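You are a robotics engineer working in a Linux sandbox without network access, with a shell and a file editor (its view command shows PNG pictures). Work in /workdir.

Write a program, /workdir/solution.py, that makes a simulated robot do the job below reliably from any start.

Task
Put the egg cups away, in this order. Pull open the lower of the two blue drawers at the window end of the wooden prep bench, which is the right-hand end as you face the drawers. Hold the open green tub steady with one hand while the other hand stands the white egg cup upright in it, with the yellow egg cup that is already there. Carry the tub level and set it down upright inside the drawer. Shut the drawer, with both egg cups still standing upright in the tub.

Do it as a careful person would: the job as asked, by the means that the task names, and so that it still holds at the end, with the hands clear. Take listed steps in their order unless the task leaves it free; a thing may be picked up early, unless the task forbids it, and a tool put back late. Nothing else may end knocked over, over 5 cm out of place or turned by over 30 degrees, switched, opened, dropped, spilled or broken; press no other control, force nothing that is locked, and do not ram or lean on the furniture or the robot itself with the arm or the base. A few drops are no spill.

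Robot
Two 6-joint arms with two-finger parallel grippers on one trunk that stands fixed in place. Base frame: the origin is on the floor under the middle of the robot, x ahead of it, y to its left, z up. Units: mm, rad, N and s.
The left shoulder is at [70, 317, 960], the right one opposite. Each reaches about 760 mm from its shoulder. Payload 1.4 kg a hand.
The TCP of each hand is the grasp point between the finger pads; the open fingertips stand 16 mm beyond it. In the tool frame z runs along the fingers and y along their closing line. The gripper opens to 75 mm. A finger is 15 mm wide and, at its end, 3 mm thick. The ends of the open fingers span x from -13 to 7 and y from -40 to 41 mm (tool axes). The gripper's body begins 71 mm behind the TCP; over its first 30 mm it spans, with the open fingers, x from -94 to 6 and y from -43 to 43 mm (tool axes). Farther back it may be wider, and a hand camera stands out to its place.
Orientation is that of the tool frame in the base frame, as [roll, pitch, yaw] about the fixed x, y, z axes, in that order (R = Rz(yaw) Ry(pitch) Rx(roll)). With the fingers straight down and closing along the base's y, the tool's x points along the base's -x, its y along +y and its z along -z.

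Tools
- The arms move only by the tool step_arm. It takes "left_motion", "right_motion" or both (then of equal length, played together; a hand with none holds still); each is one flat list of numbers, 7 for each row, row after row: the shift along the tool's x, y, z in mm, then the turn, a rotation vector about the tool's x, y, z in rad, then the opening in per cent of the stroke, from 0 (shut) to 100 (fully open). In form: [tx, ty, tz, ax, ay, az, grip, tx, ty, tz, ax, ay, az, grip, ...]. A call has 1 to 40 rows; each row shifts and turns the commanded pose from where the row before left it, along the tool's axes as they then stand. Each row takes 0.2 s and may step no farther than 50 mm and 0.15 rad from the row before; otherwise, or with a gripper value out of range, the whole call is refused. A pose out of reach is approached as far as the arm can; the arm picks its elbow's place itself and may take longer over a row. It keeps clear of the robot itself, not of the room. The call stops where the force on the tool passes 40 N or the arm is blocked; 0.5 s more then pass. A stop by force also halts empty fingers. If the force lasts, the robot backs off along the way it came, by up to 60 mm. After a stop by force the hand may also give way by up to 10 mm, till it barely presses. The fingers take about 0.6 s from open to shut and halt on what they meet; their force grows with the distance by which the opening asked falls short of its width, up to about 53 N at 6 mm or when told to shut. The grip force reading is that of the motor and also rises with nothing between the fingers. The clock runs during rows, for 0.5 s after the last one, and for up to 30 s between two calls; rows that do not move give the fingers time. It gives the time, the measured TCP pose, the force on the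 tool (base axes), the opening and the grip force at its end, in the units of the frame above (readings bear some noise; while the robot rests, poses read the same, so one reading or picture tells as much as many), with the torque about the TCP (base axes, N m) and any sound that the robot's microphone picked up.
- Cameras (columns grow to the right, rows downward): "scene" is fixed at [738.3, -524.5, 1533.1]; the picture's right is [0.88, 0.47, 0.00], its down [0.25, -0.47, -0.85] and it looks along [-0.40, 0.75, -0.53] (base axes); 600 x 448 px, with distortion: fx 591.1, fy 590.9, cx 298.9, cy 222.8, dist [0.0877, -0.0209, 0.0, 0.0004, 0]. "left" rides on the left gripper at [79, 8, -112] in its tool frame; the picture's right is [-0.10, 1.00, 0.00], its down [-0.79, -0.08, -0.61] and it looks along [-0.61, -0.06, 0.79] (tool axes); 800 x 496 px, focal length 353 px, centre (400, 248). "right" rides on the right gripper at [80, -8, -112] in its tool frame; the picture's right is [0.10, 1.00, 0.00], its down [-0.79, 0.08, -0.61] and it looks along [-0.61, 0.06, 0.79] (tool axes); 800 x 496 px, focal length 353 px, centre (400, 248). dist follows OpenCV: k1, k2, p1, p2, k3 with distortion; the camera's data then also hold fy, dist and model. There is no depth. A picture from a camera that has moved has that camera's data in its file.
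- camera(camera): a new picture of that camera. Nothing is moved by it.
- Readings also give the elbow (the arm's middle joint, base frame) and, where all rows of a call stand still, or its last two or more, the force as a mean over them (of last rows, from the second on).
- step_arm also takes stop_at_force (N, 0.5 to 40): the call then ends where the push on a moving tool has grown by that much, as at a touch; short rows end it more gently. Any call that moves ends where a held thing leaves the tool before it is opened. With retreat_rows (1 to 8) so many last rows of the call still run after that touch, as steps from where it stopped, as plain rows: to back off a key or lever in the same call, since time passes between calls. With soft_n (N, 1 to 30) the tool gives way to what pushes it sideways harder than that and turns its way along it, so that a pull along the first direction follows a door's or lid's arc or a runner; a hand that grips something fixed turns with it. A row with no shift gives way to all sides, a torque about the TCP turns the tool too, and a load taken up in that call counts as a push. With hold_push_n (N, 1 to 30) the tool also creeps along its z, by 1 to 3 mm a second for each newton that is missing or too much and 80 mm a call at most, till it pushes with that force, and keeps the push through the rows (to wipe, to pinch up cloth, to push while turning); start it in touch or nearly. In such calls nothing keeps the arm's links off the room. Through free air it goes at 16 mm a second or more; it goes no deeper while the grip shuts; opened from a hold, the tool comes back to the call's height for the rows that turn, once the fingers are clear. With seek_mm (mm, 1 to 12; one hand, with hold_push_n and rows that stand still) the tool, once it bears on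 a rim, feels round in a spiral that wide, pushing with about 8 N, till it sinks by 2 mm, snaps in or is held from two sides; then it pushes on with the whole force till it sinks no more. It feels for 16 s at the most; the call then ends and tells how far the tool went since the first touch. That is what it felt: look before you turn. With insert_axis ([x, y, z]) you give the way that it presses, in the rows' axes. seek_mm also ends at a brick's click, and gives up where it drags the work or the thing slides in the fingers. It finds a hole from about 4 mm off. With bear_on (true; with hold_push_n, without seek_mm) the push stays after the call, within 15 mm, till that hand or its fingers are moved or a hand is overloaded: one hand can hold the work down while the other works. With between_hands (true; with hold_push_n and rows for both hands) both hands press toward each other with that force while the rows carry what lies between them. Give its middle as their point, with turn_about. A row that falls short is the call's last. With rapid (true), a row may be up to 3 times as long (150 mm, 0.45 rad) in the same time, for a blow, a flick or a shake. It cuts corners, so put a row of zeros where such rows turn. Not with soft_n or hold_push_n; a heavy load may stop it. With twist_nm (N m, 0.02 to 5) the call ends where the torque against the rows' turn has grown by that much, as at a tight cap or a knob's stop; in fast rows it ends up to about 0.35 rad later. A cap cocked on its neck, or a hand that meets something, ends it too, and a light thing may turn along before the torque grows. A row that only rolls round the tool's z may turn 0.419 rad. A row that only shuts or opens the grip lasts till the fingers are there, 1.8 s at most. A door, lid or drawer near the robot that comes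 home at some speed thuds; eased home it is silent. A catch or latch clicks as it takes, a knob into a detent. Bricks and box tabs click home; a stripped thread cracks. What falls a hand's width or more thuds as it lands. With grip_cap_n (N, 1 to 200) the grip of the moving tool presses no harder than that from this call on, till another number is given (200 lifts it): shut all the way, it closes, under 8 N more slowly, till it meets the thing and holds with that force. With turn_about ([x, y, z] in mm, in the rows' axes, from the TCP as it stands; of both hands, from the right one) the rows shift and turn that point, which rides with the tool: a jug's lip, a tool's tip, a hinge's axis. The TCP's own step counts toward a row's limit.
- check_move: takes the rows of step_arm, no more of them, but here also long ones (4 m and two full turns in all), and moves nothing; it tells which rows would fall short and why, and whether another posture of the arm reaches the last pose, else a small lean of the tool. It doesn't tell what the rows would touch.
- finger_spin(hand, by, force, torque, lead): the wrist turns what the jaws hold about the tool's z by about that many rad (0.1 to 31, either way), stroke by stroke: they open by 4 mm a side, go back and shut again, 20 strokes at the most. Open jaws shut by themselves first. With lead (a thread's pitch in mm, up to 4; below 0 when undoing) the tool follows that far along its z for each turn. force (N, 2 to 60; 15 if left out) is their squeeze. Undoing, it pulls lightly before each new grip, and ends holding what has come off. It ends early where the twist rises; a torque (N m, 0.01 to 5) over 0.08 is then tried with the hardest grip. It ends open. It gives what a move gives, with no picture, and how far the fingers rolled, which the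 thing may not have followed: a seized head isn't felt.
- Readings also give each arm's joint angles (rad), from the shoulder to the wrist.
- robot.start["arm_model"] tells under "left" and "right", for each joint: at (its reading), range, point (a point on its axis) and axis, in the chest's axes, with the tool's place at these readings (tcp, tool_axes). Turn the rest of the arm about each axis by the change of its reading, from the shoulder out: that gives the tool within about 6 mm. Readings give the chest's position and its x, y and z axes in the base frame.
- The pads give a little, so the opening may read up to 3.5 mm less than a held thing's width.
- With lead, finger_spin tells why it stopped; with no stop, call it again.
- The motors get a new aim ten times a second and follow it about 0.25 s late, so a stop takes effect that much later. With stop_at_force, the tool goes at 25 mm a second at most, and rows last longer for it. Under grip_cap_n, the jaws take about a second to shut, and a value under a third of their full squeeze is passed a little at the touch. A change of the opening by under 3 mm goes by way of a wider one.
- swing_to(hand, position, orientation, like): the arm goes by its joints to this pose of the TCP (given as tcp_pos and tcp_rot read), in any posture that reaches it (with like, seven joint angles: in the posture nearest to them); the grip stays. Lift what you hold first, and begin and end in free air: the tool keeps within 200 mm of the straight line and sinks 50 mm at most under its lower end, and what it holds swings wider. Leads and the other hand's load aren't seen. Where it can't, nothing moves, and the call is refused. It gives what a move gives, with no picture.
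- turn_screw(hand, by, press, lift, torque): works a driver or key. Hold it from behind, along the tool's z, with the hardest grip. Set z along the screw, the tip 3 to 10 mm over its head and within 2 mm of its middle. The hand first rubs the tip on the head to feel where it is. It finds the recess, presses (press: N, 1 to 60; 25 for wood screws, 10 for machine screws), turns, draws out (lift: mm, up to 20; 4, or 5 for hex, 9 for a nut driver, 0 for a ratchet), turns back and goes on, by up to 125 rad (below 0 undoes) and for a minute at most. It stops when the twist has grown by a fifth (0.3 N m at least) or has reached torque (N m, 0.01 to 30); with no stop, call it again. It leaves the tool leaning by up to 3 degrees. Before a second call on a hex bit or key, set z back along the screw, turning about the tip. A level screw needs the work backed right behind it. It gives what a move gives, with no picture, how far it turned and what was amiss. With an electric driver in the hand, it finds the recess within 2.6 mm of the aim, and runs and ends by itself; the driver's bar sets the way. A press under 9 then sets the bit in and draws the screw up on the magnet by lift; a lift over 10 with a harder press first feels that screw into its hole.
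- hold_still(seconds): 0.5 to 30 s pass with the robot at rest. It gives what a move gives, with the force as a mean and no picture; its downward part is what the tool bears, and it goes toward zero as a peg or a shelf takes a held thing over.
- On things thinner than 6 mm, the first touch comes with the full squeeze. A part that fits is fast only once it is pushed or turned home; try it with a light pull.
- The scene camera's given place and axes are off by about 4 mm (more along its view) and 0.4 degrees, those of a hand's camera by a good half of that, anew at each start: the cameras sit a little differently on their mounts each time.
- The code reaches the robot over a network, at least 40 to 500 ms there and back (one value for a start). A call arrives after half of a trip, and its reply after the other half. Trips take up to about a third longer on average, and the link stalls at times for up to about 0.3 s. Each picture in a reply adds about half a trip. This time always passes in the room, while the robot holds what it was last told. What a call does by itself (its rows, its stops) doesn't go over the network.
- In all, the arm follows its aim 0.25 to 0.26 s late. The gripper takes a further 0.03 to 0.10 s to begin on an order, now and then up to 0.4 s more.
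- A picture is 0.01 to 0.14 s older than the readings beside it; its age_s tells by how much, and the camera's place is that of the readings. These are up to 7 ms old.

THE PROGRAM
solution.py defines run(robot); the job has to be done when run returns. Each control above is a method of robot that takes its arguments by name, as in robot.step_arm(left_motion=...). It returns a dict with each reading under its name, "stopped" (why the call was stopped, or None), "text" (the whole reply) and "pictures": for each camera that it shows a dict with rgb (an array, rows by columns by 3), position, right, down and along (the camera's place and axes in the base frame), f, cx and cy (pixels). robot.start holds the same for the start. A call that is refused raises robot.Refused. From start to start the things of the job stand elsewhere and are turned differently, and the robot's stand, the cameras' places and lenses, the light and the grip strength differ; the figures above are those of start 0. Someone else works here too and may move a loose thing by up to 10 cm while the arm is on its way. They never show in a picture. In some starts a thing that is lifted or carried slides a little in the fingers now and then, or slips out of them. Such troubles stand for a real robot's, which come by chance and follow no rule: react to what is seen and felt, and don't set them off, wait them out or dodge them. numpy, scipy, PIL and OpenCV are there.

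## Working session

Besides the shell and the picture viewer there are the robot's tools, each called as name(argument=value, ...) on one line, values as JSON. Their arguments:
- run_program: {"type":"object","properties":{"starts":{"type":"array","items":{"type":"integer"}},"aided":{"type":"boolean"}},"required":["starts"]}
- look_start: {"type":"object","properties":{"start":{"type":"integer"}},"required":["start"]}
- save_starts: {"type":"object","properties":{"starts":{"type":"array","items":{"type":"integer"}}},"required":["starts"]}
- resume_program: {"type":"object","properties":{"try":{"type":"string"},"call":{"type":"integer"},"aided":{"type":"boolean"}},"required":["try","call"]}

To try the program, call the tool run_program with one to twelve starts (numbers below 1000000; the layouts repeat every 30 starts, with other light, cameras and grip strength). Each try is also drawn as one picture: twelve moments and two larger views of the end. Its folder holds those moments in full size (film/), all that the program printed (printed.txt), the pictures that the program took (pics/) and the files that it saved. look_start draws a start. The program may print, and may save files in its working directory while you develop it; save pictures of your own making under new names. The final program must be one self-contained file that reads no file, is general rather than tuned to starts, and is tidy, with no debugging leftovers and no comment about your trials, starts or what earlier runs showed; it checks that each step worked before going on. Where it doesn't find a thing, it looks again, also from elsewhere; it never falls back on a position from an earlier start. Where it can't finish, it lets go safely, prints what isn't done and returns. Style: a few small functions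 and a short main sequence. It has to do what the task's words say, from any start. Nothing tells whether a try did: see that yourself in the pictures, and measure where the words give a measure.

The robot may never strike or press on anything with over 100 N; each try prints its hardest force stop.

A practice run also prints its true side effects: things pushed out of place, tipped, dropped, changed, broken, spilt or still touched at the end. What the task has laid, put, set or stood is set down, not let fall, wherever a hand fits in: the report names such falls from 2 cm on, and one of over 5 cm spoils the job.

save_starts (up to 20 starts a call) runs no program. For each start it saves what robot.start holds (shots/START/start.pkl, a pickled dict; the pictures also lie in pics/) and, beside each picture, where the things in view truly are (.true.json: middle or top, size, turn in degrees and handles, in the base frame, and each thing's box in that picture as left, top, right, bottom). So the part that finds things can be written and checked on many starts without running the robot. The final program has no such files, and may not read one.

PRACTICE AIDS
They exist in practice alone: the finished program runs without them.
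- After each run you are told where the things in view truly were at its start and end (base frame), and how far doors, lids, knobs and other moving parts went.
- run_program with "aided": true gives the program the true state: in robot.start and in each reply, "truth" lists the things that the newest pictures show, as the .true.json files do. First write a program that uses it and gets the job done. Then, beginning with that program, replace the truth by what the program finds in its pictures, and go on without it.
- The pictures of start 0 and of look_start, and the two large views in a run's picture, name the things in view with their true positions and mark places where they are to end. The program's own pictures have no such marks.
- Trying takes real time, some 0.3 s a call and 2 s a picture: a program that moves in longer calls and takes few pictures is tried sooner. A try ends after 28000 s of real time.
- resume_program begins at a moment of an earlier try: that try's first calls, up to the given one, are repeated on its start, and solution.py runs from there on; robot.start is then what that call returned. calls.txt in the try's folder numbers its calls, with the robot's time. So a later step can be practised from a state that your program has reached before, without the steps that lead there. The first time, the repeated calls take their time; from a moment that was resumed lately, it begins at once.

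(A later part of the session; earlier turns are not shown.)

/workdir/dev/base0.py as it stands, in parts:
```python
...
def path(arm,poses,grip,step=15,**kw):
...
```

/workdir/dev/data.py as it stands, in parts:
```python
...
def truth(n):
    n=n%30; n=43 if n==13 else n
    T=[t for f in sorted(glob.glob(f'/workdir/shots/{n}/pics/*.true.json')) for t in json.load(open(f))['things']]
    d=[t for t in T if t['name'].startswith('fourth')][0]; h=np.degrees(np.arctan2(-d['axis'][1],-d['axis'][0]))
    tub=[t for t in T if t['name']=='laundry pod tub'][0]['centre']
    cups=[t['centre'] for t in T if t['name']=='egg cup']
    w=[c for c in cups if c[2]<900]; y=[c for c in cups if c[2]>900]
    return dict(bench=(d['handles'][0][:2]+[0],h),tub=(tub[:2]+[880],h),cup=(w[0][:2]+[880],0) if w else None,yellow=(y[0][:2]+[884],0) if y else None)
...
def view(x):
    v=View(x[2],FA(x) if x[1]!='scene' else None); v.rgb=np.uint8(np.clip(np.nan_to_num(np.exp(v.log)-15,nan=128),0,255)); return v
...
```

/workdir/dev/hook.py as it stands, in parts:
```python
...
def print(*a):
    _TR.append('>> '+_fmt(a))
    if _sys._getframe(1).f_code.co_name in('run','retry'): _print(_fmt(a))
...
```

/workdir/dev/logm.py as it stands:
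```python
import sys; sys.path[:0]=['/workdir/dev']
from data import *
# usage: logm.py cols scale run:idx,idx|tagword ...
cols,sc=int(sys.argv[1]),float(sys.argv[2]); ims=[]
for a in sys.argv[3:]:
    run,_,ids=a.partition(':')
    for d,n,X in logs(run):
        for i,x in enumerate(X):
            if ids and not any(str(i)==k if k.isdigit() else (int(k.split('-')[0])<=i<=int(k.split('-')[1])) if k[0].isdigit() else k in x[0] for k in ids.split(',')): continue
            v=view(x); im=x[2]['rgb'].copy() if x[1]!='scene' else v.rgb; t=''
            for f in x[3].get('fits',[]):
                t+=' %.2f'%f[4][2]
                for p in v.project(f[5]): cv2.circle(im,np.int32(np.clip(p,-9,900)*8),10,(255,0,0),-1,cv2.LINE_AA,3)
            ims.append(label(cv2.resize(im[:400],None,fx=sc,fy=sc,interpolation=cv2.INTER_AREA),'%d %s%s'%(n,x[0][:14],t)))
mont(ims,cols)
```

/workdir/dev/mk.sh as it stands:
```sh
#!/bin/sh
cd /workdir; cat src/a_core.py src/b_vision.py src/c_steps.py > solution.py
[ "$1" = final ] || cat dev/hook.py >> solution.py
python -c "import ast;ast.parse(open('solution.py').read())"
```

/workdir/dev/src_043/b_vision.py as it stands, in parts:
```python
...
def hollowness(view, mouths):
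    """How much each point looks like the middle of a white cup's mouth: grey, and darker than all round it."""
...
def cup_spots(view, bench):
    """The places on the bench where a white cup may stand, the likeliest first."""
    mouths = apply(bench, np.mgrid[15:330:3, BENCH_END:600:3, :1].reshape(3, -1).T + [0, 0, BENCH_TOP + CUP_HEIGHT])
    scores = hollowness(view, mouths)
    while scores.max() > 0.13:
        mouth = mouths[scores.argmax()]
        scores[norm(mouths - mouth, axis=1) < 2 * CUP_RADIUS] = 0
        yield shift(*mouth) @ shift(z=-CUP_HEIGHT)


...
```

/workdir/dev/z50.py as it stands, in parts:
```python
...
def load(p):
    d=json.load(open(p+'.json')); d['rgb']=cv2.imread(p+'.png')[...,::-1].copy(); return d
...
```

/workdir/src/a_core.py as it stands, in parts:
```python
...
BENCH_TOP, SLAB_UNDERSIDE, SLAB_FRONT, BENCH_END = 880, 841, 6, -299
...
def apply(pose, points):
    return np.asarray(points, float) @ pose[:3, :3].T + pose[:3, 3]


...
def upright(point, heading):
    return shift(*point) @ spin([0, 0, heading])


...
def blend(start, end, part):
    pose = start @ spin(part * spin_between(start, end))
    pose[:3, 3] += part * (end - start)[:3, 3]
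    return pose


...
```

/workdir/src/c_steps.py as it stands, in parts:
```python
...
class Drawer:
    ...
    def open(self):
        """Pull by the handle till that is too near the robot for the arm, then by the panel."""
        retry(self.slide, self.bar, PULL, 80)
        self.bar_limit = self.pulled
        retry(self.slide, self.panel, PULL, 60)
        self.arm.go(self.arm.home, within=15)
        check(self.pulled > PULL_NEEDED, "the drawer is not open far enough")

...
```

run_program(starts=[420,425,431,433,434,446,461,428,439,441,432,437], aided=true)

```text
start 420: the program ran to its end; ended at 282 s after 125 calls; force stops 0; side effects: none; picture: runs/046_start420/film.png
truly, at the start (base frame, mm): fourth lower bench drawer from the left middle [646.0, 503.0, 619.0], slid to 0.0 (shut 0.0, open 405.0); egg cup middle [516.0, 639.0, 898.0], turned 95.0 degrees; laundry pod tub middle [530.0, 417.0, 907.0], turned 135.0 degrees; pod tub top [530.0, 417.0, 884.0], turned 135.0 degrees; third upper bench drawer from the left middle [339.0, 810.0, 754.0], slid to 0.0 (shut 0.0, open 405.0); egg cup middle [559.0, 410.0, 902.0], turned 135.0 degrees; third lower bench drawer from the left middle [339.0, 810.0, 619.0], slid to -0.0 (shut 0.0, open 405.0); egg middle [522.0, 758.0, 913.0], turned -39.0 degrees; egg middle [571.0, 708.0, 913.0], turned -37.0 degrees
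truly, at the end (base frame, mm): fourth lower bench drawer from the left middle [646.0, 503.0, 619.0], slid to -0.0 (shut 0.0, open 405.0)
truly, parts that move: fourth lower bench drawer from the left slides from 0 (shut) to 405 (open) mm: 0 at the start, 0 to 378.6 on the way, -0 at the end; third upper bench drawer from the left slides from 0 (shut) to 405 (open) mm: 0 at the start, 0 to 0 on the way, 0 at the end; third lower bench drawer from the left slides from 0 (shut) to 405 (open) mm: -0 at the start, -0 to -0 on the way, -0 at the end; fourth upper bench drawer from the left slides from 0 (shut) to 405 (open) mm: 0 at the start, 0 to 0 on the way, 0 at the end

start 425: the program ran to its end; ended at 283 s after 125 calls; force stops 0; side effects: none; picture: runs/046_start425/film.png
truly, at the start (base frame, mm): fourth lower bench drawer from the left middle [610.0, 467.0, 619.0], slid to 0.0 (shut 0.0, open 405.0); egg cup middle [447.0, 564.0, 898.0], turned 121.0 degrees; laundry pod tub middle [495.0, 382.0, 907.0], turned 135.0 degrees; pod tub top [495.0, 382.0, 884.0], turned 135.0 degrees; third upper bench drawer from the left middle [304.0, 775.0, 754.0], slid to 0.0 (shut 0.0, open 405.0); egg middle [486.0, 723.0, 913.0], turned -39.0 degrees; third lower bench drawer from the left middle [303.0, 774.0, 619.0], slid to -0.0 (shut 0.0, open 405.0); orange half middle [413.0, 849.0, 911.0], turned 135.0 degrees; egg middle [536.0, 673.0, 913.0], turned -37.0 degrees; egg cup middle [523.0, 375.0, 902.0], turned 135.0 degrees; orange half middle [344.0, 917.0, 911.0], turned 135.0 degrees; egg middle [525.0, 761.0, 913.0], turned -30.0 degrees; egg tray middle [552.0, 735.0, 888.0], turned 135.0 degrees; small board middle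 [403.0, 912.0, 887.0], turned 135.0 degrees; juice glass middle [247.0, 984.0, 928.0], turned 135.0 degrees
truly, at the end (base frame, mm): fourth lower bench drawer from the left middle [610.0, 467.0, 619.0], slid to 0.0 (shut 0.0, open 405.0); water measure middle [604.0, 612.0, 918.0], turned 135.0 degrees; egg middle [536.0, 673.0, 913.0], turned -37.0 degrees; fourth upper bench drawer from the left middle [611.0, 468.0, 754.0], slid to 0.0 (shut 0.0, open 405.0)
truly, parts that move: fourth lower bench drawer from the left slides from 0 (shut) to 405 (open) mm: 0 at the start, 0 to 368 on the way, 0 at the end; third upper bench drawer from the left slides from 0 (shut) to 405 (open) mm: 0 at the start, 0 to 0 on the way, 0 at the end; third lower bench drawer from the left slides from 0 (shut) to 405 (open) mm: -0 at the start, -0 to -0 on the way, -0 at the end; fourth upper bench drawer from the left slides from 0 (shut) to 405 (open) mm: 0 at the start, 0 to 0 on the way, 0 at the end

start 431: the program ran to its end; ended at 295 s after 125 calls; force stops 0; side effects: none; picture: runs/046_start431/film.png
truly, at the start (base frame, mm): fourth lower bench drawer from the left middle [681.0, 467.0, 619.0], slid to 0.0 (shut 0.0, open 405.0); egg cup middle [458.0, 583.0, 898.0], turned 92.0 degrees; laundry pod tub middle [566.0, 382.0, 907.0], turned 135.0 degrees; pod tub top [566.0, 382.0, 884.0], turned 135.0 degrees; third upper bench drawer from the left middle [374.0, 775.0, 754.0], slid to 0.0 (shut 0.0, open 405.0); third lower bench drawer from the left middle [374.0, 774.0, 619.0], slid to -0.0 (shut 0.0, open 405.0); egg middle [557.0, 723.0, 913.0], turned -39.0 degrees; orange half middle [484.0, 849.0, 911.0], turned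 135.0 degrees
truly, at the end (base frame, mm): fourth lower bench drawer from the left middle [681.0, 467.0, 619.0], slid to -0.0 (shut 0.0, open 405.0)
truly, parts that move: fourth lower bench drawer from the left slides from 0 (shut) to 405 (open) mm: 0 at the start, 0 to 381.9 on the way, -0 at the end; third upper bench drawer from the left slides from 0 (shut) to 405 (open) mm: 0 at the start, 0 to 0 on the way, 0 at the end; third lower bench drawer from the left slides from 0 (shut) to 405 (open) mm: -0 at the start, -0 to -0 on the way, -0 at the end; fourth upper bench drawer from the left slides from 0 (shut) to 405 (open) mm: 0 at the start, 0 to 0 on the way, 0 at the end

start 433: the simulator could not run this start; take another

start 434: the program ran to its end; ended at 327 s after 120 calls; force stops 0; side effects: none; picture: runs/046_start434/film.png
truly, at the start (base frame, mm): fourth lower bench drawer from the left middle [575.0, 503.0, 619.0], slid to 0.0 (shut 0.0, open 405.0); egg cup middle [477.0, 556.0, 898.0], turned -39.0 degrees; laundry pod tub middle [460.0, 417.0, 907.0], turned 135.0 degrees; pod tub top [460.0, 417.0, 884.0], turned 135.0 degrees; third upper bench drawer from the left middle [268.0, 810.0, 754.0], slid to 0.0 (shut 0.0, open 405.0); egg cup middle [488.0, 410.0, 902.0], turned 135.0 degrees; egg middle [451.0, 758.0, 913.0], turned -39.0 degrees; egg middle [500.0, 708.0, 913.0], turned -37.0 degrees; third lower bench drawer from the left middle [268.0, 810.0, 619.0], slid to -0.0 (shut 0.0, open 405.0); orange half middle [378.0, 884.0, 911.0], turned 135.0 degrees; egg middle [490.0, 797.0, 913.0], turned -30.0 degrees; water measure middle [569.0, 648.0, 918.0], turned 135.0 degrees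; egg tray middle [516.0, 771.0, 888.0], turned 135.0 degrees; egg middle [539.0, 748.0, 913.0], turned -41.0 degrees; fourth upper bench drawer from the left middle [575.0, 503.0, 754.0], slid to 0.0 (shut 0.0, open 405.0); orange half middle [309.0, 952.0, 911.0], turned 135.0 degrees
truly, at the end (base frame, mm): fourth lower bench drawer from the left middle [575.0, 503.0, 619.0], slid to -0.0 (shut 0.0, open 405.0)
truly, parts that move: fourth lower bench drawer from the left slides from 0 (shut) to 405 (open) mm: 0 at the start, 0 to 323.5 on the way, -0 at the end; third upper bench drawer from the left slides from 0 (shut) to 405 (open) mm: 0 at the start, 0 to 0 on the way, 0 at the end; third lower bench drawer from the left slides from 0 (shut) to 405 (open) mm: -0 at the start, -0 to -0 on the way, -0 at the end; fourth upper bench drawer from the left slides from 0 (shut) to 405 (open) mm: 0 at the start, 0 to 0 on the way, 0 at the end

start 446: the program ran to its end; ended at 308 s after 127 calls; force stops 0; side effects: none; picture: runs/046_start446/film.png
truly, at the start (base frame, mm): fourth lower bench drawer from the left middle [646.0, 503.0, 619.0], slid to 0.0 (shut 0.0, open 405.0); egg cup middle [476.0, 616.0, 898.0], turned 88.0 degrees; laundry pod tub middle [530.0, 417.0, 907.0], turned 135.0 degrees; pod tub top [530.0, 417.0, 884.0], turned 135.0 degrees; third upper bench drawer from the left middle [339.0, 810.0, 754.0], slid to 0.0 (shut 0.0, open 405.0); third lower bench drawer from the left middle [339.0, 810.0, 619.0], slid to -0.0 (shut 0.0, open 405.0); egg middle [522.0, 758.0, 913.0], turned -39.0 degrees; egg cup middle [559.0, 410.0, 902.0], turned 135.0 degrees; orange half middle [448.0, 884.0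, 911.0], turned 135.0 degrees; egg middle [571.0, 708.0, 913.0], turned -37.0 degrees
truly, at the end (base frame, mm): fourth lower bench drawer from the left middle [646.0, 503.0, 619.0], slid to -0.0 (shut 0.0, open 405.0)
truly, parts that move: fourth lower bench drawer from the left slides from 0 (shut) to 405 (open) mm: 0 at the start, 0 to 392.5 on the way, -0 at the end; third upper bench drawer from the left slides from 0 (shut) to 405 (open) mm: 0 at the start, 0 to 0 on the way, 0 at the end; third lower bench drawer from the left slides from 0 (shut) to 405 (open) mm: -0 at the start, -0 to -0 on the way, -0 at the end; fourth upper bench drawer from the left slides from 0 (shut) to 405 (open) mm: 0 at the start, 0 to 0 on the way, 0 at the end

start 461: the program ran to its end; ended at 303 s after 124 calls; force stops 0; side effects: none; picture: runs/046_start461/film.png
truly, at the start (base frame, mm): fourth lower bench drawer from the left middle [681.0, 467.0, 619.0], slid to 0.0 (shut 0.0, open 405.0); egg cup middle [458.0, 583.0, 898.0], turned 92.0 degrees; laundry pod tub middle [566.0, 382.0, 907.0], turned 135.0 degrees; pod tub top [566.0, 382.0, 884.0], turned 135.0 degrees; third upper bench drawer from the left middle [374.0, 775.0, 754.0], slid to 0.0 (shut 0.0, open 405.0); third lower bench drawer from the left middle [374.0, 774.0, 619.0], slid to -0.0 (shut 0.0, open 405.0); egg middle [557.0, 723.0, 913.0], turned -39.0 degrees; orange half middle [484.0, 849.0, 911.0], turned 135.0 degrees
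truly, at the end (base frame, mm): fourth lower bench drawer from the left middle [681.0, 467.0, 619.0], slid to 0.0 (shut 0.0, open 405.0)
truly, parts that move: fourth lower bench drawer from the left slides from 0 (shut) to 405 (open) mm: 0 at the start, 0 to 381.1 on the way, 0 at the end; third upper bench drawer from the left slides from 0 (shut) to 405 (open) mm: 0 at the start, 0 to 0 on the way, 0 at the end; third lower bench drawer from the left slides from 0 (shut) to 405 (open) mm: -0 at the start, -0 to -0 on the way, -0 at the end; fourth upper bench drawer from the left slides from 0 (shut) to 405 (open) mm: 0 at the start, 0 to 0 on the way, 0 at the end

start 428: the program ran to its end; ended at 246 s after 108 calls; force stops 0; side effects: none; picture: runs/046_start428/film.png
truly, at the start (base frame, mm): fourth lower bench drawer from the left middle [812.0, -51.0, 619.0], slid to 0.0 (shut 0.0, open 405.0); egg cup middle [687.0, 271.0, 898.0], turned -125.0 degrees; laundry pod tub middle [670.0, -30.0, 907.0], turned 90.0 degrees; pod tub top [670.0, -30.0, 884.0], turned 90.0 degrees; egg cup middle [685.0, -55.0, 902.0], turned 90.0 degrees; third upper bench drawer from the left middle [813.0, 383.0, 754.0], slid to 0.0 (shut 0.0, open 405.0)
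truly, at the end (base frame, mm): fourth lower bench drawer from the left middle [812.0, -51.0, 619.0], slid to 0.2 (shut 0.0, open 405.0); egg cup middle [868.0, -26.0, 620.0], turned 160.0 degrees; laundry pod tub middle [869.0, -65.0, 625.0], turned 89.0 degrees
truly, parts that move: fourth lower bench drawer from the left slides from 0 (shut) to 405 (open) mm: 0 at the start, 0 to 360 on the way, 0.2 at the end; third upper bench drawer from the left slides from 0 (shut) to 405 (open) mm: 0 at the start, 0 to 0 on the way, 0 at the end; fourth upper bench drawer from the left slides from 0 (shut) to 405 (open) mm: 0 at the start, 0 to 0 on the way, 0 at the end

start 439: the program ran to its end; ended at 274 s after 121 calls; force stops 0; side effects: none; picture: runs/046_start439/film.png
truly, at the start (base frame, mm): fourth lower bench drawer from the left middle [762.0, -51.0, 619.0], slid to 0.0 (shut 0.0, open 405.0); egg cup middle [742.0, 108.0, 898.0], turned 15.0 degrees; laundry pod tub middle [620.0, -30.0, 907.0], turned 90.0 degrees; pod tub top [620.0, -30.0, 884.0], turned 90.0 degrees; egg cup middle [635.0, -55.0, 902.0], turned 90.0 degrees; third upper bench drawer from the left middle [763.0, 383.0, 754.0], slid to 0.0 (shut 0.0, open 405.0)
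truly, at the end (base frame, mm): fourth lower bench drawer from the left middle [762.0, -51.0, 619.0], slid to 0.1 (shut 0.0, open 405.0); egg cup middle [812.0, -25.0, 620.0], turned -51.0 degrees; laundry pod tub middle [814.0, -66.0, 625.0], turned 90.0 degrees
truly, parts that move: fourth lower bench drawer from the left slides from 0 (shut) to 405 (open) mm: 0 at the start, 0 to 351.7 on the way, 0.1 at the end; third upper bench drawer from the left slides from 0 (shut) to 405 (open) mm: 0 at the start, 0 to 0 on the way, 0 at the end; fourth upper bench drawer from the left slides from 0 (shut) to 405 (open) mm: 0 at the start, 0 to 0 on the way, 0 at the end

start 441: the program ran to its end; ended at 273 s after 119 calls; force stops 0; side effects: none; picture: runs/046_start441/film.png
truly, at the start (base frame, mm): fourth lower bench drawer from the left middle [762.0, -101.0, 619.0], slid to 0.0 (shut 0.0, open 405.0); egg cup middle [764.0, 63.0, 898.0], turned 165.0 degrees; laundry pod tub middle [620.0, -80.0, 907.0], turned 90.0 degrees; pod tub top [620.0, -80.0, 884.0], turned 90.0 degrees; egg cup middle [635.0, -105.0, 902.0], turned 90.0 degrees; third upper bench drawer from the left middle [763.0, 333.0, 754.0], slid to 0.0 (shut 0.0, open 405.0); fourth upper bench drawer from the left middle [763.0, -101.0, 754.0], slid to 0.0 (shut 0.0, open 405.0)
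truly, at the end (base frame, mm): fourth lower bench drawer from the left middle [762.0, -101.0, 619.0], slid to 0.1 (shut 0.0, open 405.0); egg cup middle [811.0, -77.0, 620.0], turned 102.0 degrees; laundry pod tub middle [811.0, -116.0, 625.0], turned 91.0 degrees
truly, parts that move: fourth lower bench drawer from the left slides from 0 (shut) to 405 (open) mm: 0 at the start, 0 to 347 on the way, 0.1 at the end; third upper bench drawer from the left slides from 0 (shut) to 405 (open) mm: 0 at the start, 0 to 0 on the way, 0 at the end; fourth upper bench drawer from the left slides from 0 (shut) to 405 (open) mm: 0 at the start, 0 to 0 on the way, 0 at the end; switch turns from -7 (shut) to 7 (open) degrees: -7 at the start, -7 to -7 on the way, -7 at the end

start 432: the program ran to its end; ended at 254 s after 111 calls; force stops 0; side effects: none; picture: runs/046_start432/film.png
truly, at the start (base frame, mm): fourth lower bench drawer from the left middle [762.0, -51.0, 619.0], slid to 0.0 (shut 0.0, open 405.0); egg cup middle [627.0, 179.0, 898.0], turned -3.0 degrees; laundry pod tub middle [620.0, -30.0, 907.0], turned 90.0 degrees; pod tub top [620.0, -30.0, 884.0], turned 90.0 degrees; egg cup middle [635.0, -55.0, 902.0], turned 90.0 degrees; third upper bench drawer from the left middle [763.0, 383.0, 754.0], slid to 0.0 (shut 0.0, open 405.0)
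truly, at the end (base frame, mm): fourth lower bench drawer from the left middle [762.0, -51.0, 619.0], slid to 0.3 (shut 0.0, open 405.0); egg cup middle [799.0, -13.0, 620.0], turned -76.0 degrees; laundry pod tub middle [804.0, -60.0, 625.0], turned 88.0 degrees
truly, parts that move: fourth lower bench drawer from the left slides from 0 (shut) to 405 (open) mm: 0 at the start, 0 to 342.3 on the way, 0.3 at the end; third upper bench drawer from the left slides from 0 (shut) to 405 (open) mm: 0 at the start, 0 to 0 on the way, 0 at the end; fourth upper bench drawer from the left slides from 0 (shut) to 405 (open) mm: 0 at the start, 0 to 0 on the way, 0 at the end

start 437: the program ran to its end; ended at 257 s after 114 calls; force stops 0; side effects: none; picture: runs/046_start437/film.png
truly, at the start (base frame, mm): fourth lower bench drawer from the left middle [712.0, -51.0, 619.0], slid to 0.0 (shut 0.0, open 405.0); egg cup middle [531.0, 168.0, 898.0], turned 76.0 degrees; laundry pod tub middle [570.0, -30.0, 907.0], turned 90.0 degrees; pod tub top [570.0, -30.0, 884.0], turned 90.0 degrees; egg cup middle [585.0, -55.0, 902.0], turned 90.0 degrees; third upper bench drawer from the left middle [713.0, 383.0, 754.0], slid to 0.0 (shut 0.0, open 405.0); egg middle [805.0, 217.0, 913.0], turned -84.0 degrees; third lower bench drawer from the left middle [712.0, 383.0, 619.0], slid to -0.0 (shut 0.0, open 405.0); fourth upper bench drawer from the left middle [713.0, -51.0, 754.0], slid to 0.0 (shut 0.0, open 405.0); egg middle [805.0, 147.0, 913.0], turned -82.0 degrees; orange half middle [842.0, 358.0, 911.0], turned 90.0 degrees
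truly, at the end (base frame, mm): fourth lower bench drawer from the left middle [712.0, -51.0, 619.0], slid to -0.0 (shut 0.0, open 405.0); egg cup middle [735.0, -21.0, 620.0], turned 5.0 degrees; laundry pod tub middle [738.0, -65.0, 625.0], turned 90.0 degrees
truly, parts that move: fourth lower bench drawer from the left slides from 0 (shut) to 405 (open) mm: 0 at the start, 0 to 303.7 on the way, -0 at the end; third upper bench drawer from the left slides from 0 (shut) to 405 (open) mm: 0 at the start, 0 to 0 on the way, 0 at the end; third lower bench drawer from the left slides from 0 (shut) to 405 (open) mm: -0 at the start, -0 to -0 on the way, -0 at the end; fourth upper bench drawer from the left slides from 0 (shut) to 405 (open) mm: 0 at the start, 0 to 0 on the way, 0 at the end
```

```bash
cd /workdir && python dev/sum.py '046*' | sed -E 's/ f[0-9+]+//g' | cut -c1-330; for d in runs/046*; do [ -f $d/trace.txt ] && echo $d $(grep -A22 "look_into<check_cups" $d/trace.txt | grep -c "out of reach") $(grep ">> cups" $d/trace.txt | tail -2 | tr -d '\n' | cut -c1-170); done
```

```text
046_start420 P331 F-6 P385 t93 t98 t98 t99 t99 t88 S-1 t78 S-2 t84 t41 t85 t84 t84 t91 t91 t87 S-2 t89 t88 t89 c77 L1.1 c64 L1.2 c66 L1.0 t84 t84 t90 t90 cy96 [-4 43 4] t89 S-2 t++ t++ cy++ cy89 [14 -26 4] [-3 42 4]  F-1 P275 F+6 b++ P0 | tilt 3 4 | #119 click
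046_start425 P294 F+1 P364 t++ t++ t++ t89 t90 t96 S-0 t93 S0 t88 t64 t74 t93 t93 t86 t88 t88 S6 t92 t94 t92 c89 L1.5 c83 L1.6 c76 L1.3 t84 t84 t92 t92 cy++ [-4 38 4] t89 S-1 t++ t++ cy94 cy94 [14 -26 4] [-3 37 4]  F+1 P240 F-2 b++ P0 | tilt 2 2 | #119 click
046_start428 P325 F+1 P369 t99 t++ t++ t99 t++ t96 S-3 t94 S-2 t88 t87 t88 c52 L1.2 c52 L1.1 c69 L1.2 t82 t81 t88 t88 cy90 [-2 40 4] t90 S-2 t++ t++ cy95 cy++ [-1 38 4] [15 -25 4]  F-1 P266 F-2 b87 P0 | tilt 2 2 | #101 click
046_start431 P360 F-6 P377 t95 t94 t94 t99 t99 t85 S-2 t93 S-2 t91 t54 t93 t93 t93 t93 t94 t85 S6 t94 t93 t93 c74 L1.4 c63 L1.4 c65 L1.2 t85 t85 t84 t84 cy93 [-2 46 4] t93 S0 t++ t++ cy92 cy++ [-0 47 4] [14 -27 4]  F+4 P301 F-4 b96 P0 | tilt 4 4 | #16 short:slide:(1 is at the shoulder); #27 short:retry:(1 is at the shoulder); #1
046_start432 P288 F+1 P343 t++ t++ t++ t++ t++ t95 S-0 t87 S2 t91 t91 t91 c17 L0.0 c16 L0.0 c40 L0.5 c71 L1.2 c71 L0.9 c81 L0.9 t83 t83 t90 t90 cy96 [-5 47 4] t88 S1 t++ t++ cy++ cy++ [15 -26 4] [-5 46 4] [-0 50 4] F+2 P244 F-2 b96 P0 | tilt 2 3 | #105 click
046_start434 P226 F-2 P325 t++ t++ t++ t92 t92 t86 S-0 t94 S-0 t93 t62 t68 t85 t83 t93 t93 t98 S-0 t90 t90 t90 c91 L1.5 c85 L1.6 c83 L1.4 t85 t85 t88 t88 cy96 [0 45 4] t98 S0 t++ t++ cy++ cy++ [14 -27 4] [1 44 4]  F-1 P204 F-4 b94 P0 | tilt 3 3 | #114 click
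046_start437 P243 F+3 P309 t99 t98 t98 t80 t82 t96 S-1 t96 S-2 t90 t90 t90 c85 L1.4 c76 L1.3 c79 L0.9 t80 t76 t90 t90 cy94 [-3 45 4] t92 S-2 t++ t++ cy88 cy++ [-2 44 4] [15 -19 4]  F+3 P205 F-8 b93 P0 | tilt 2 2 | #108 click
046_start439 P299 F+4 P361 t96 t99 t99 t++ t++ t96 S-1 t84 S-1 t89 t88 t88 c84 L1.3 c70 L1.2 c63 L1.0 c67 L1.1 c58 L1.0 c63 L0.8 t78 t78 t90 t90 cy94 [-1 42 4] t92 S-1 t++ t++ cy++ cy++ [16 -27 4] [-1 40 4] [21 -20 3] [21 -20 3] F+3 P257 F-8 b96 P0 | tilt 2 2 | #115 click
046_start441 P274 F+3 P348 t++ t++ t++ t99 t99 t92 S0 t86 S0 t89 t89 t89 c90 L1.3 c81 L1.2 c94 L1.3 c87 L1.6 c84 L1.5 c71 L0.9 t87 t86 t87 t86 cy94 [0 39 4] t89 S-0 t++ t++ cy95 cy++ [0 37 4] [15 -27 4] [21 -18 3] F-0 P221 F-3 b96 P0 | tilt 2 3 | #113 click
046_start446 P350 F+2 P386 t94 t90 t90 t79 t82 t92 S-2 t90 S-2 t90 t70 t58 t93 t93 t91 t91 t94 S-1 t88 t90 t88 c80 L1.5 c76 L1.5 c59 L1.0 t82 t82 t90 t90 cy96 [0 42 4] t++ S-1 t++ t++ cy++ cy90 [15 -25 3] [2 42 4]  F+1 P294 F-12 b96 P0 | tilt 3 3 | #121 click
046_start461 P362 F-1 P382 t94 t95 t95 t98 t98 t93 S-0 t89 S-0 t88 t58 t90 t92 t89 t93 t94 t94 S-1 t94 t92 t93 c75 L1.4 c69 L1.4 c67 L1.2 t84 t84 t85 t85 cy96 [-4 46 4] t92 S-0 t++ t++ cy++ cy88 [16 -25 4] [-1 46 4]  F-0 P305 F-6 b89 P0 | tilt 3 3 | #25 short:retry:(1 is at the shoulder); #111 short:retry:(1 is at the shoulder);
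runs/046_start420 0 >> cups [ 14.8 -26.5 4.2] 1.00 [-3.5 42.7 4.1] 0.89>> cups
runs/046_start425 0 >> cups [ 14.9 -26.8 4. ] 0.94 [-3.6 37.8 4.1] 0.94>> cups
runs/046_start428 0 >> cups [-1.2 38.2 4.7] 1.00 [ 15.4 -25.8 4.9] 0.95>> cups
runs/046_start431 0 >> cups [-0.8 47.2 4.5] 1.00 [ 14.8 -27.5 4.4] 0.92>> cups
runs/046_start432 0 >> cups [ 15.9 -26. 4.7] 1.00 [-5.3 46.7 4.4] 1.00>> cups [-0.9 50.9 4.5] 0.89
runs/046_start434 0 >> cups [ 14.7 -27.2 4.2] 1.00 [ 1.3 44.2 4.2] 1.00>> cups
runs/046_start437 0 >> cups [-2.2 44.8 4.4] 1.00 [ 15.9 -19.8 4.4] 0.88>> cups
runs/046_start439 0 >> cups [ 16. -27.8 4. ] 1.00 [-1.5 40.4 4.4] 1.00>> cups [ 21.9 -20.2 3.7] 0.86 [ 21.2 -20.2 3.7] 0.86
runs/046_start441 0 >> cups [ 0.2 37.3 4.3] 1.00 [ 15.4 -27.2 4.1] 0.95>> cups [ 21.1 -18.8 3.7] 0.86
runs/046_start446 0 >> cups [ 15.7 -25.6 3.8] 1.00 [ 2.3 42.7 4. ] 0.90>> cups
runs/046_start461 0 >> cups [ 16.8 -25.7 4.6] 1.00 [-1.5 46.4 4.3] 0.88>> cups
```

```bash
cd /workdir && python dev/logm.py 2 0.9 '046_start432:find_cup,sight_cup'; grep -A3 "fit cup_model" runs/046_start432/trace.txt | grep "fit\|like\|pic" | cut -c1-140
```

```text
   fit cup_model q 0.17 seen [784.6  71.5 876.6] head -0.0 lean 0.3 d [-2.5  3.3 -3.4]
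>> like 0.00
  #46 [pic 12 left] egg[627, 179, 898] t0 y-3.0 lau[413, 17, 838] t2 y130.0 egg[440, 7, 833] t2 y130.0
   fit cup_model q 0.16 seen [788.5  74.1 875.5] head -0.0 lean 0.5 d [-4.6  3.2 -4.5]
>> like 0.00
   fit cup_model q 0.40 seen [803.4 141.2 880.3] head -0.0 lean 0.2 d [ 6.4 -7.6  0.3]
>> like 0.53
  #48 [pic 13 left] egg[627, 179, 898] t0 y-3.0 lau[412, 17, 838] t2 y130.0 egg[440, 7, 833] t2 y130.0
   fit cup_model q 0.71 seen [641.3 171.3 880.3] head -0.0 lean 0.1 d [ 8.3 -3.4  0.3]
>> like 1.24
   fit cup_model q 0.71 seen [638.6 181.1 877.8] head -0.0 lean 0.5 d [-2.2 10.2 -2.2]
>> like 0.96
   fit cup_model q 0.81 seen [641.5 180.3 878.4] head -11.8 lean 0.8 d [ 3.3  0.4 -1.6]
>> like 0.95
```

View /workdir/dev/m.png

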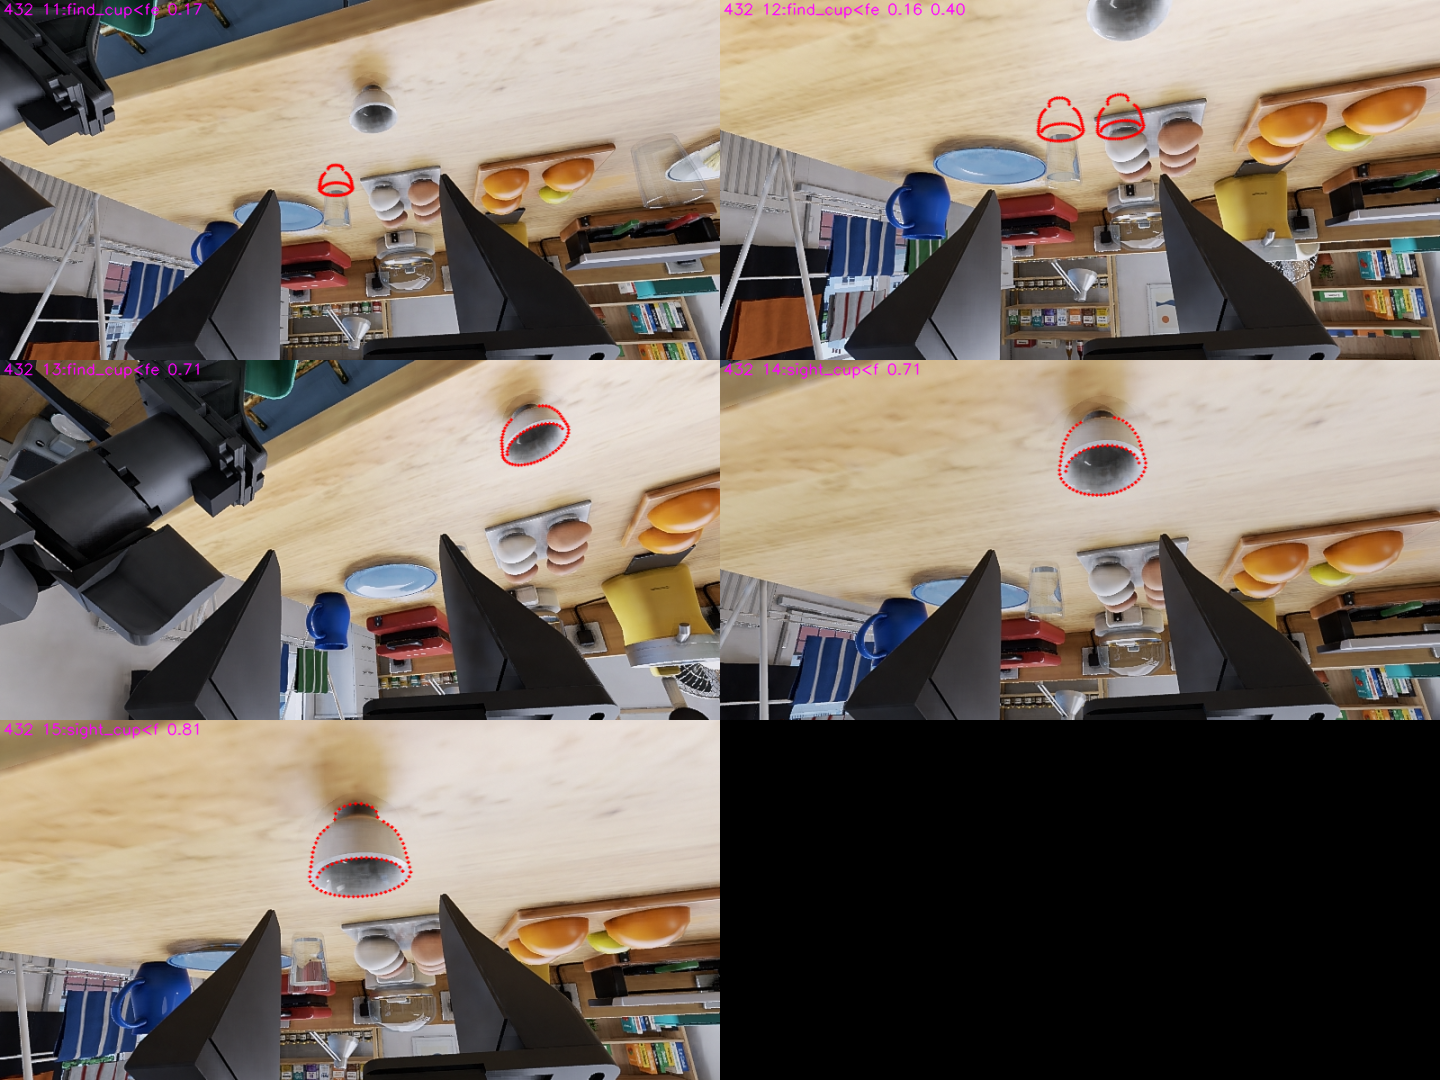

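```bash
cd /workdir && cat > dev/z56.py <<'E'
import sys; sys.path[:0]=['/workdir/dev']
from data import *
import pickle,glob
out=[]
for d in [r for p in('01[7-9]','029','033','03[67]','040','04[36]') for r in sorted(glob.glob('/workdir/runs/%s_*'%p))]:
    try: X=pickle.load(open(d+'/log.pkl','rb'))
    except FileNotFoundError: continue
    n=int(d.split('start')[1])
    B=[x for x in X if 'find_bench' in x[0]][-2:]
    if len(B)<2: continue
    f=[x[3]['fits'][0][4] for x in B]; bench=blend(f[0][1],f[1][1],.5); tb=upright(*truth(n)['bench'])
    for i,x in enumerate(X):
        if 'find_cup' not in x[0]: continue
        w=[t for t in x[3]['truth'] or [] if t['name']=='egg cup' and 895<t['centre'][2]<901 and t['tilt']<5]
        if not w: break
        x[2]['rgb']=cv2.imdecode(x[2]['rgb'],1); v=view(x); c=apply(bench@inv(tb),w[0]['centre'])
        spots=[]
        mouths=apply(bench,np.mgrid[15:330:3,BENCH_END:600:3,:1].reshape(3,-1).T+[0,0,917]); s=hollowness(v,mouths)
        near=norm((mouths-c)[:,:2],axis=1)<45
        sc=s.copy(); rank=0
        while rank<9 and sc.max()>0:
            k=sc.argmax()
            if near[k]: break
            sc[norm(mouths-mouths[k],axis=1)<52]=0; rank+=1
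        out.append((round(float(s[near].max()),2),rank,round(float(s[~(norm((mouths-c)[:,:2],axis=1)<70)].max()),2),d[14:],i))
        break
print(len(out)); 
for o in sorted(out)[:12]: print(*o)
print(np.percentile([o[0] for o in out],[10,25,50]))
E
python dev/z56.py
```

```text
91
0.08 9 0.13 036_start164 14
0.11 2 0.17 019_start93 15
0.11 3 0.15 019_start100 11
0.12 1 0.21 046_start432 11
0.15 2 0.24 018_start60 13
0.17 0 0.16 036_start158 11
0.17 2 0.23 018_start61 11
0.2 0 0.16 029_start134 14
0.23 0 0.18 018_start67 10
0.27 0 0.17 033_start159 11
0.28 0 0.13 019_start90 13
0.29 0 0.09 040_start321 11
[0.3 0.4 0.6]
```

```bash
cd /workdir && sed -i 's/while scores.max() > 0.13:/while scores.max() > 0.09:/' src/b_vision.py && sh dev/mk.sh final && diff dev/final_041.py solution.py; awk 'length>120' solution.py; wc -l solution.py; python -m pyflakes solution.py 2>&1 | head
```

```text
137c137
<         self.errors, self.opening = (np.eye(4), np.eye(4)), STROKE
---
>         self.errors = self.bench_errors = np.eye(4), np.eye(4)  # the newest correction, and that by the whole bench
138a139
>         self.opening = STROKE
443c444
<     while scores.max() > 0.13:
---
>     while scores.max() > 0.09:
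538a540
>                 arm.bench_errors = arm.errors
694,704c696,712
<     """See with the other hand's camera how the tub has swung in the holder's fingers, and turn it level."""
<     tub = holder.pose @ holder.load
<     other.go(vantage(other, apply(tub, [0, 30 * other.side, 25]), 260), within=10)
<     view, guesses = other.look(), [tub @ shift(z=-15) @ spin([0, swing, 0]) for swing in (0, -20, 20)]
<     fits = [fit(view, tub_model, guess, [22, 22, 14, 4, 4, 4], 18, tub[:3, 3]) for guess in guesses]
<     seen, _, matches = ranked(fits)[0]
<     check(matches > 0.6, "the tub is not seen in the hand")
<     holder.load = spin([0, spin_between(tub, seen)[1], 0]) @ holder.load
<     other.go(other.home, within=15)
<     carry(holder, tub, speed=50)
<     follow_tub(holder)
---
>     """Look at the held tub with the other hand, and turn it level if it has swung. Correct that arm's poses by it."""
>     for _ in range(3):
>         tub, other.errors, other.opening = holder.pose @ holder.load, other.bench_errors, STROKE
>         other.go(vantage(other, apply(tub, [0, 30 * other.side, 40]), 235), within=10)
>         view, guesses = other.look(), [tub @ shift(z=-abs(swing)) @ spin([0, swing, 0]) for swing in (0, -18, 18)]
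>         fits = [fit(view, tub_model, guess, [28, 28, 14, 4, 4, 4], 18, tub[:3, 3]) for guess in guesses]
>         seen, _, matches = ranked(fits)[0]
>         check(matches > 0.65, "the tub is not seen in the hand")
>         swing = spin_between(tub, seen)[1]
>         if abs(swing) < 5:
>             other.calibrate(seen, tub)
>             return tub
>         other.go(other.home, within=15)
>         holder.load = spin([0, swing, 0]) @ holder.load
>         carry(holder, tub, speed=50)
>         follow_tub(holder)
>     raise Trouble("the tub does not stay level in the hand")
709,710c717,719
<     if follow_tub(giver) > TUB_SLIP:
<         level_tub(giver, taker)
---
>     follow_tub(giver)
>     level_tub(giver, taker)
>     taker.go(taker.home, within=15)
751c760
<     """The cups of the model's kind that are seen near the places in the tub, the plainest first."""
---
>     """The cups of the model's kind that are seen near the places in the tub, and how well, the plainest first."""
754c763
<     return [cup for cup, _, matches in fits if matches > least]
---
>     return [(cup, matches) for cup, _, matches in fits if matches > least]
757,758c766,767
< def apart(cup, others):
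<     return all(distance(cup, other) > 1.5 * CUP_RADIUS for other in others)
---
> def apart(cup, other):
>     return distance(cup, other) > 1.5 * CUP_RADIUS
766c775
<     arm.go(shift(z=40) @ start, speed=60)
---
>     check(arm.go(shift(z=40) @ start, speed=60, within=6), "the fallen egg cup cannot be reached")
776,783c785,790
<     if len(standing) == 2 and apart(standing[0], standing[1:]):
<         return
<     fallen = cups_in(view, seen, fallen_cup_model, 0.7, turns=range(0, 360, 45))
<     fallen = [cup for cup in fallen if apart(cup, standing)]
<     check(fallen, "two upright egg cups are not seen in the tub")
<     arm.calibrate(seen, tub)
<     raise_cup(arm, tub, inv(seen) @ fallen[0])
<     raise Trouble("an egg cup had fallen over in the tub")
---
>     for cup, matches in cups_in(view, seen, fallen_cup_model, 0.85, turns=range(0, 360, 45)):
>         if all(apart(cup, other) or rival < matches - 0.1 for other, rival in standing):
>             arm.calibrate(seen, tub)
>             raise_cup(arm, tub, inv(seen) @ cup)
>             raise Trouble("an egg cup had fallen over in the tub")
>     check(len(standing) == 2 and apart(standing[0][0], standing[1][0]), "two upright egg cups are not seen in the tub")
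787,788c794,795
<     """Look down into the drawer, with the arm that works it."""
<     arm, middle = drawer.arm, apply(tub, [0, 0, 40])
---
>     """Look into the drawer with the arm that works it: steeply, since from aslant a fallen cup may seem to stand."""
>     arm, middle = drawer.arm, tub @ shift(z=40)
790,791c797,799
<     vantages = [vantage(arm, middle, away, heading_of(tub), (76, 72, 68), 90 * arm.side) for away in (260, 290, 240)]
<     arm.move(shift(z=150) @ vantages[0])
---
>     slant = vantage(arm, middle[:3, 3], 260, heading_of(tub), (76, 72, 68), 90 * arm.side)
>     vantages = [middle @ spin([lean * arm.side, 0, 0]) @ inv(middle) @ slant for lean in (18, 10, 14)]
>     arm.move(shift(z=150) @ slant)
792a801
>     arm.move(shift(z=150) @ slant)
807d815
<     drawer.arm.move(shift(z=150) @ drawer.arm.pose)
877,880c885,886
<     tub, left.opening = right.pose @ right.load, STROKE
<     left.go(vantage(left, apply(tub, [0, 30, 40]), 230), within=10)
<     left.calibrate(see_tub(left.look(), tub, [22, 22, 14, 4, 3, 3], 18)[0], tub)
<     errors = left.errors
---
>     tub = level_tub(right, left)
>     errors, left.errors = left.errors, left.bench_errors
919 solution.py
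python3.13: No module named pyflakes
```

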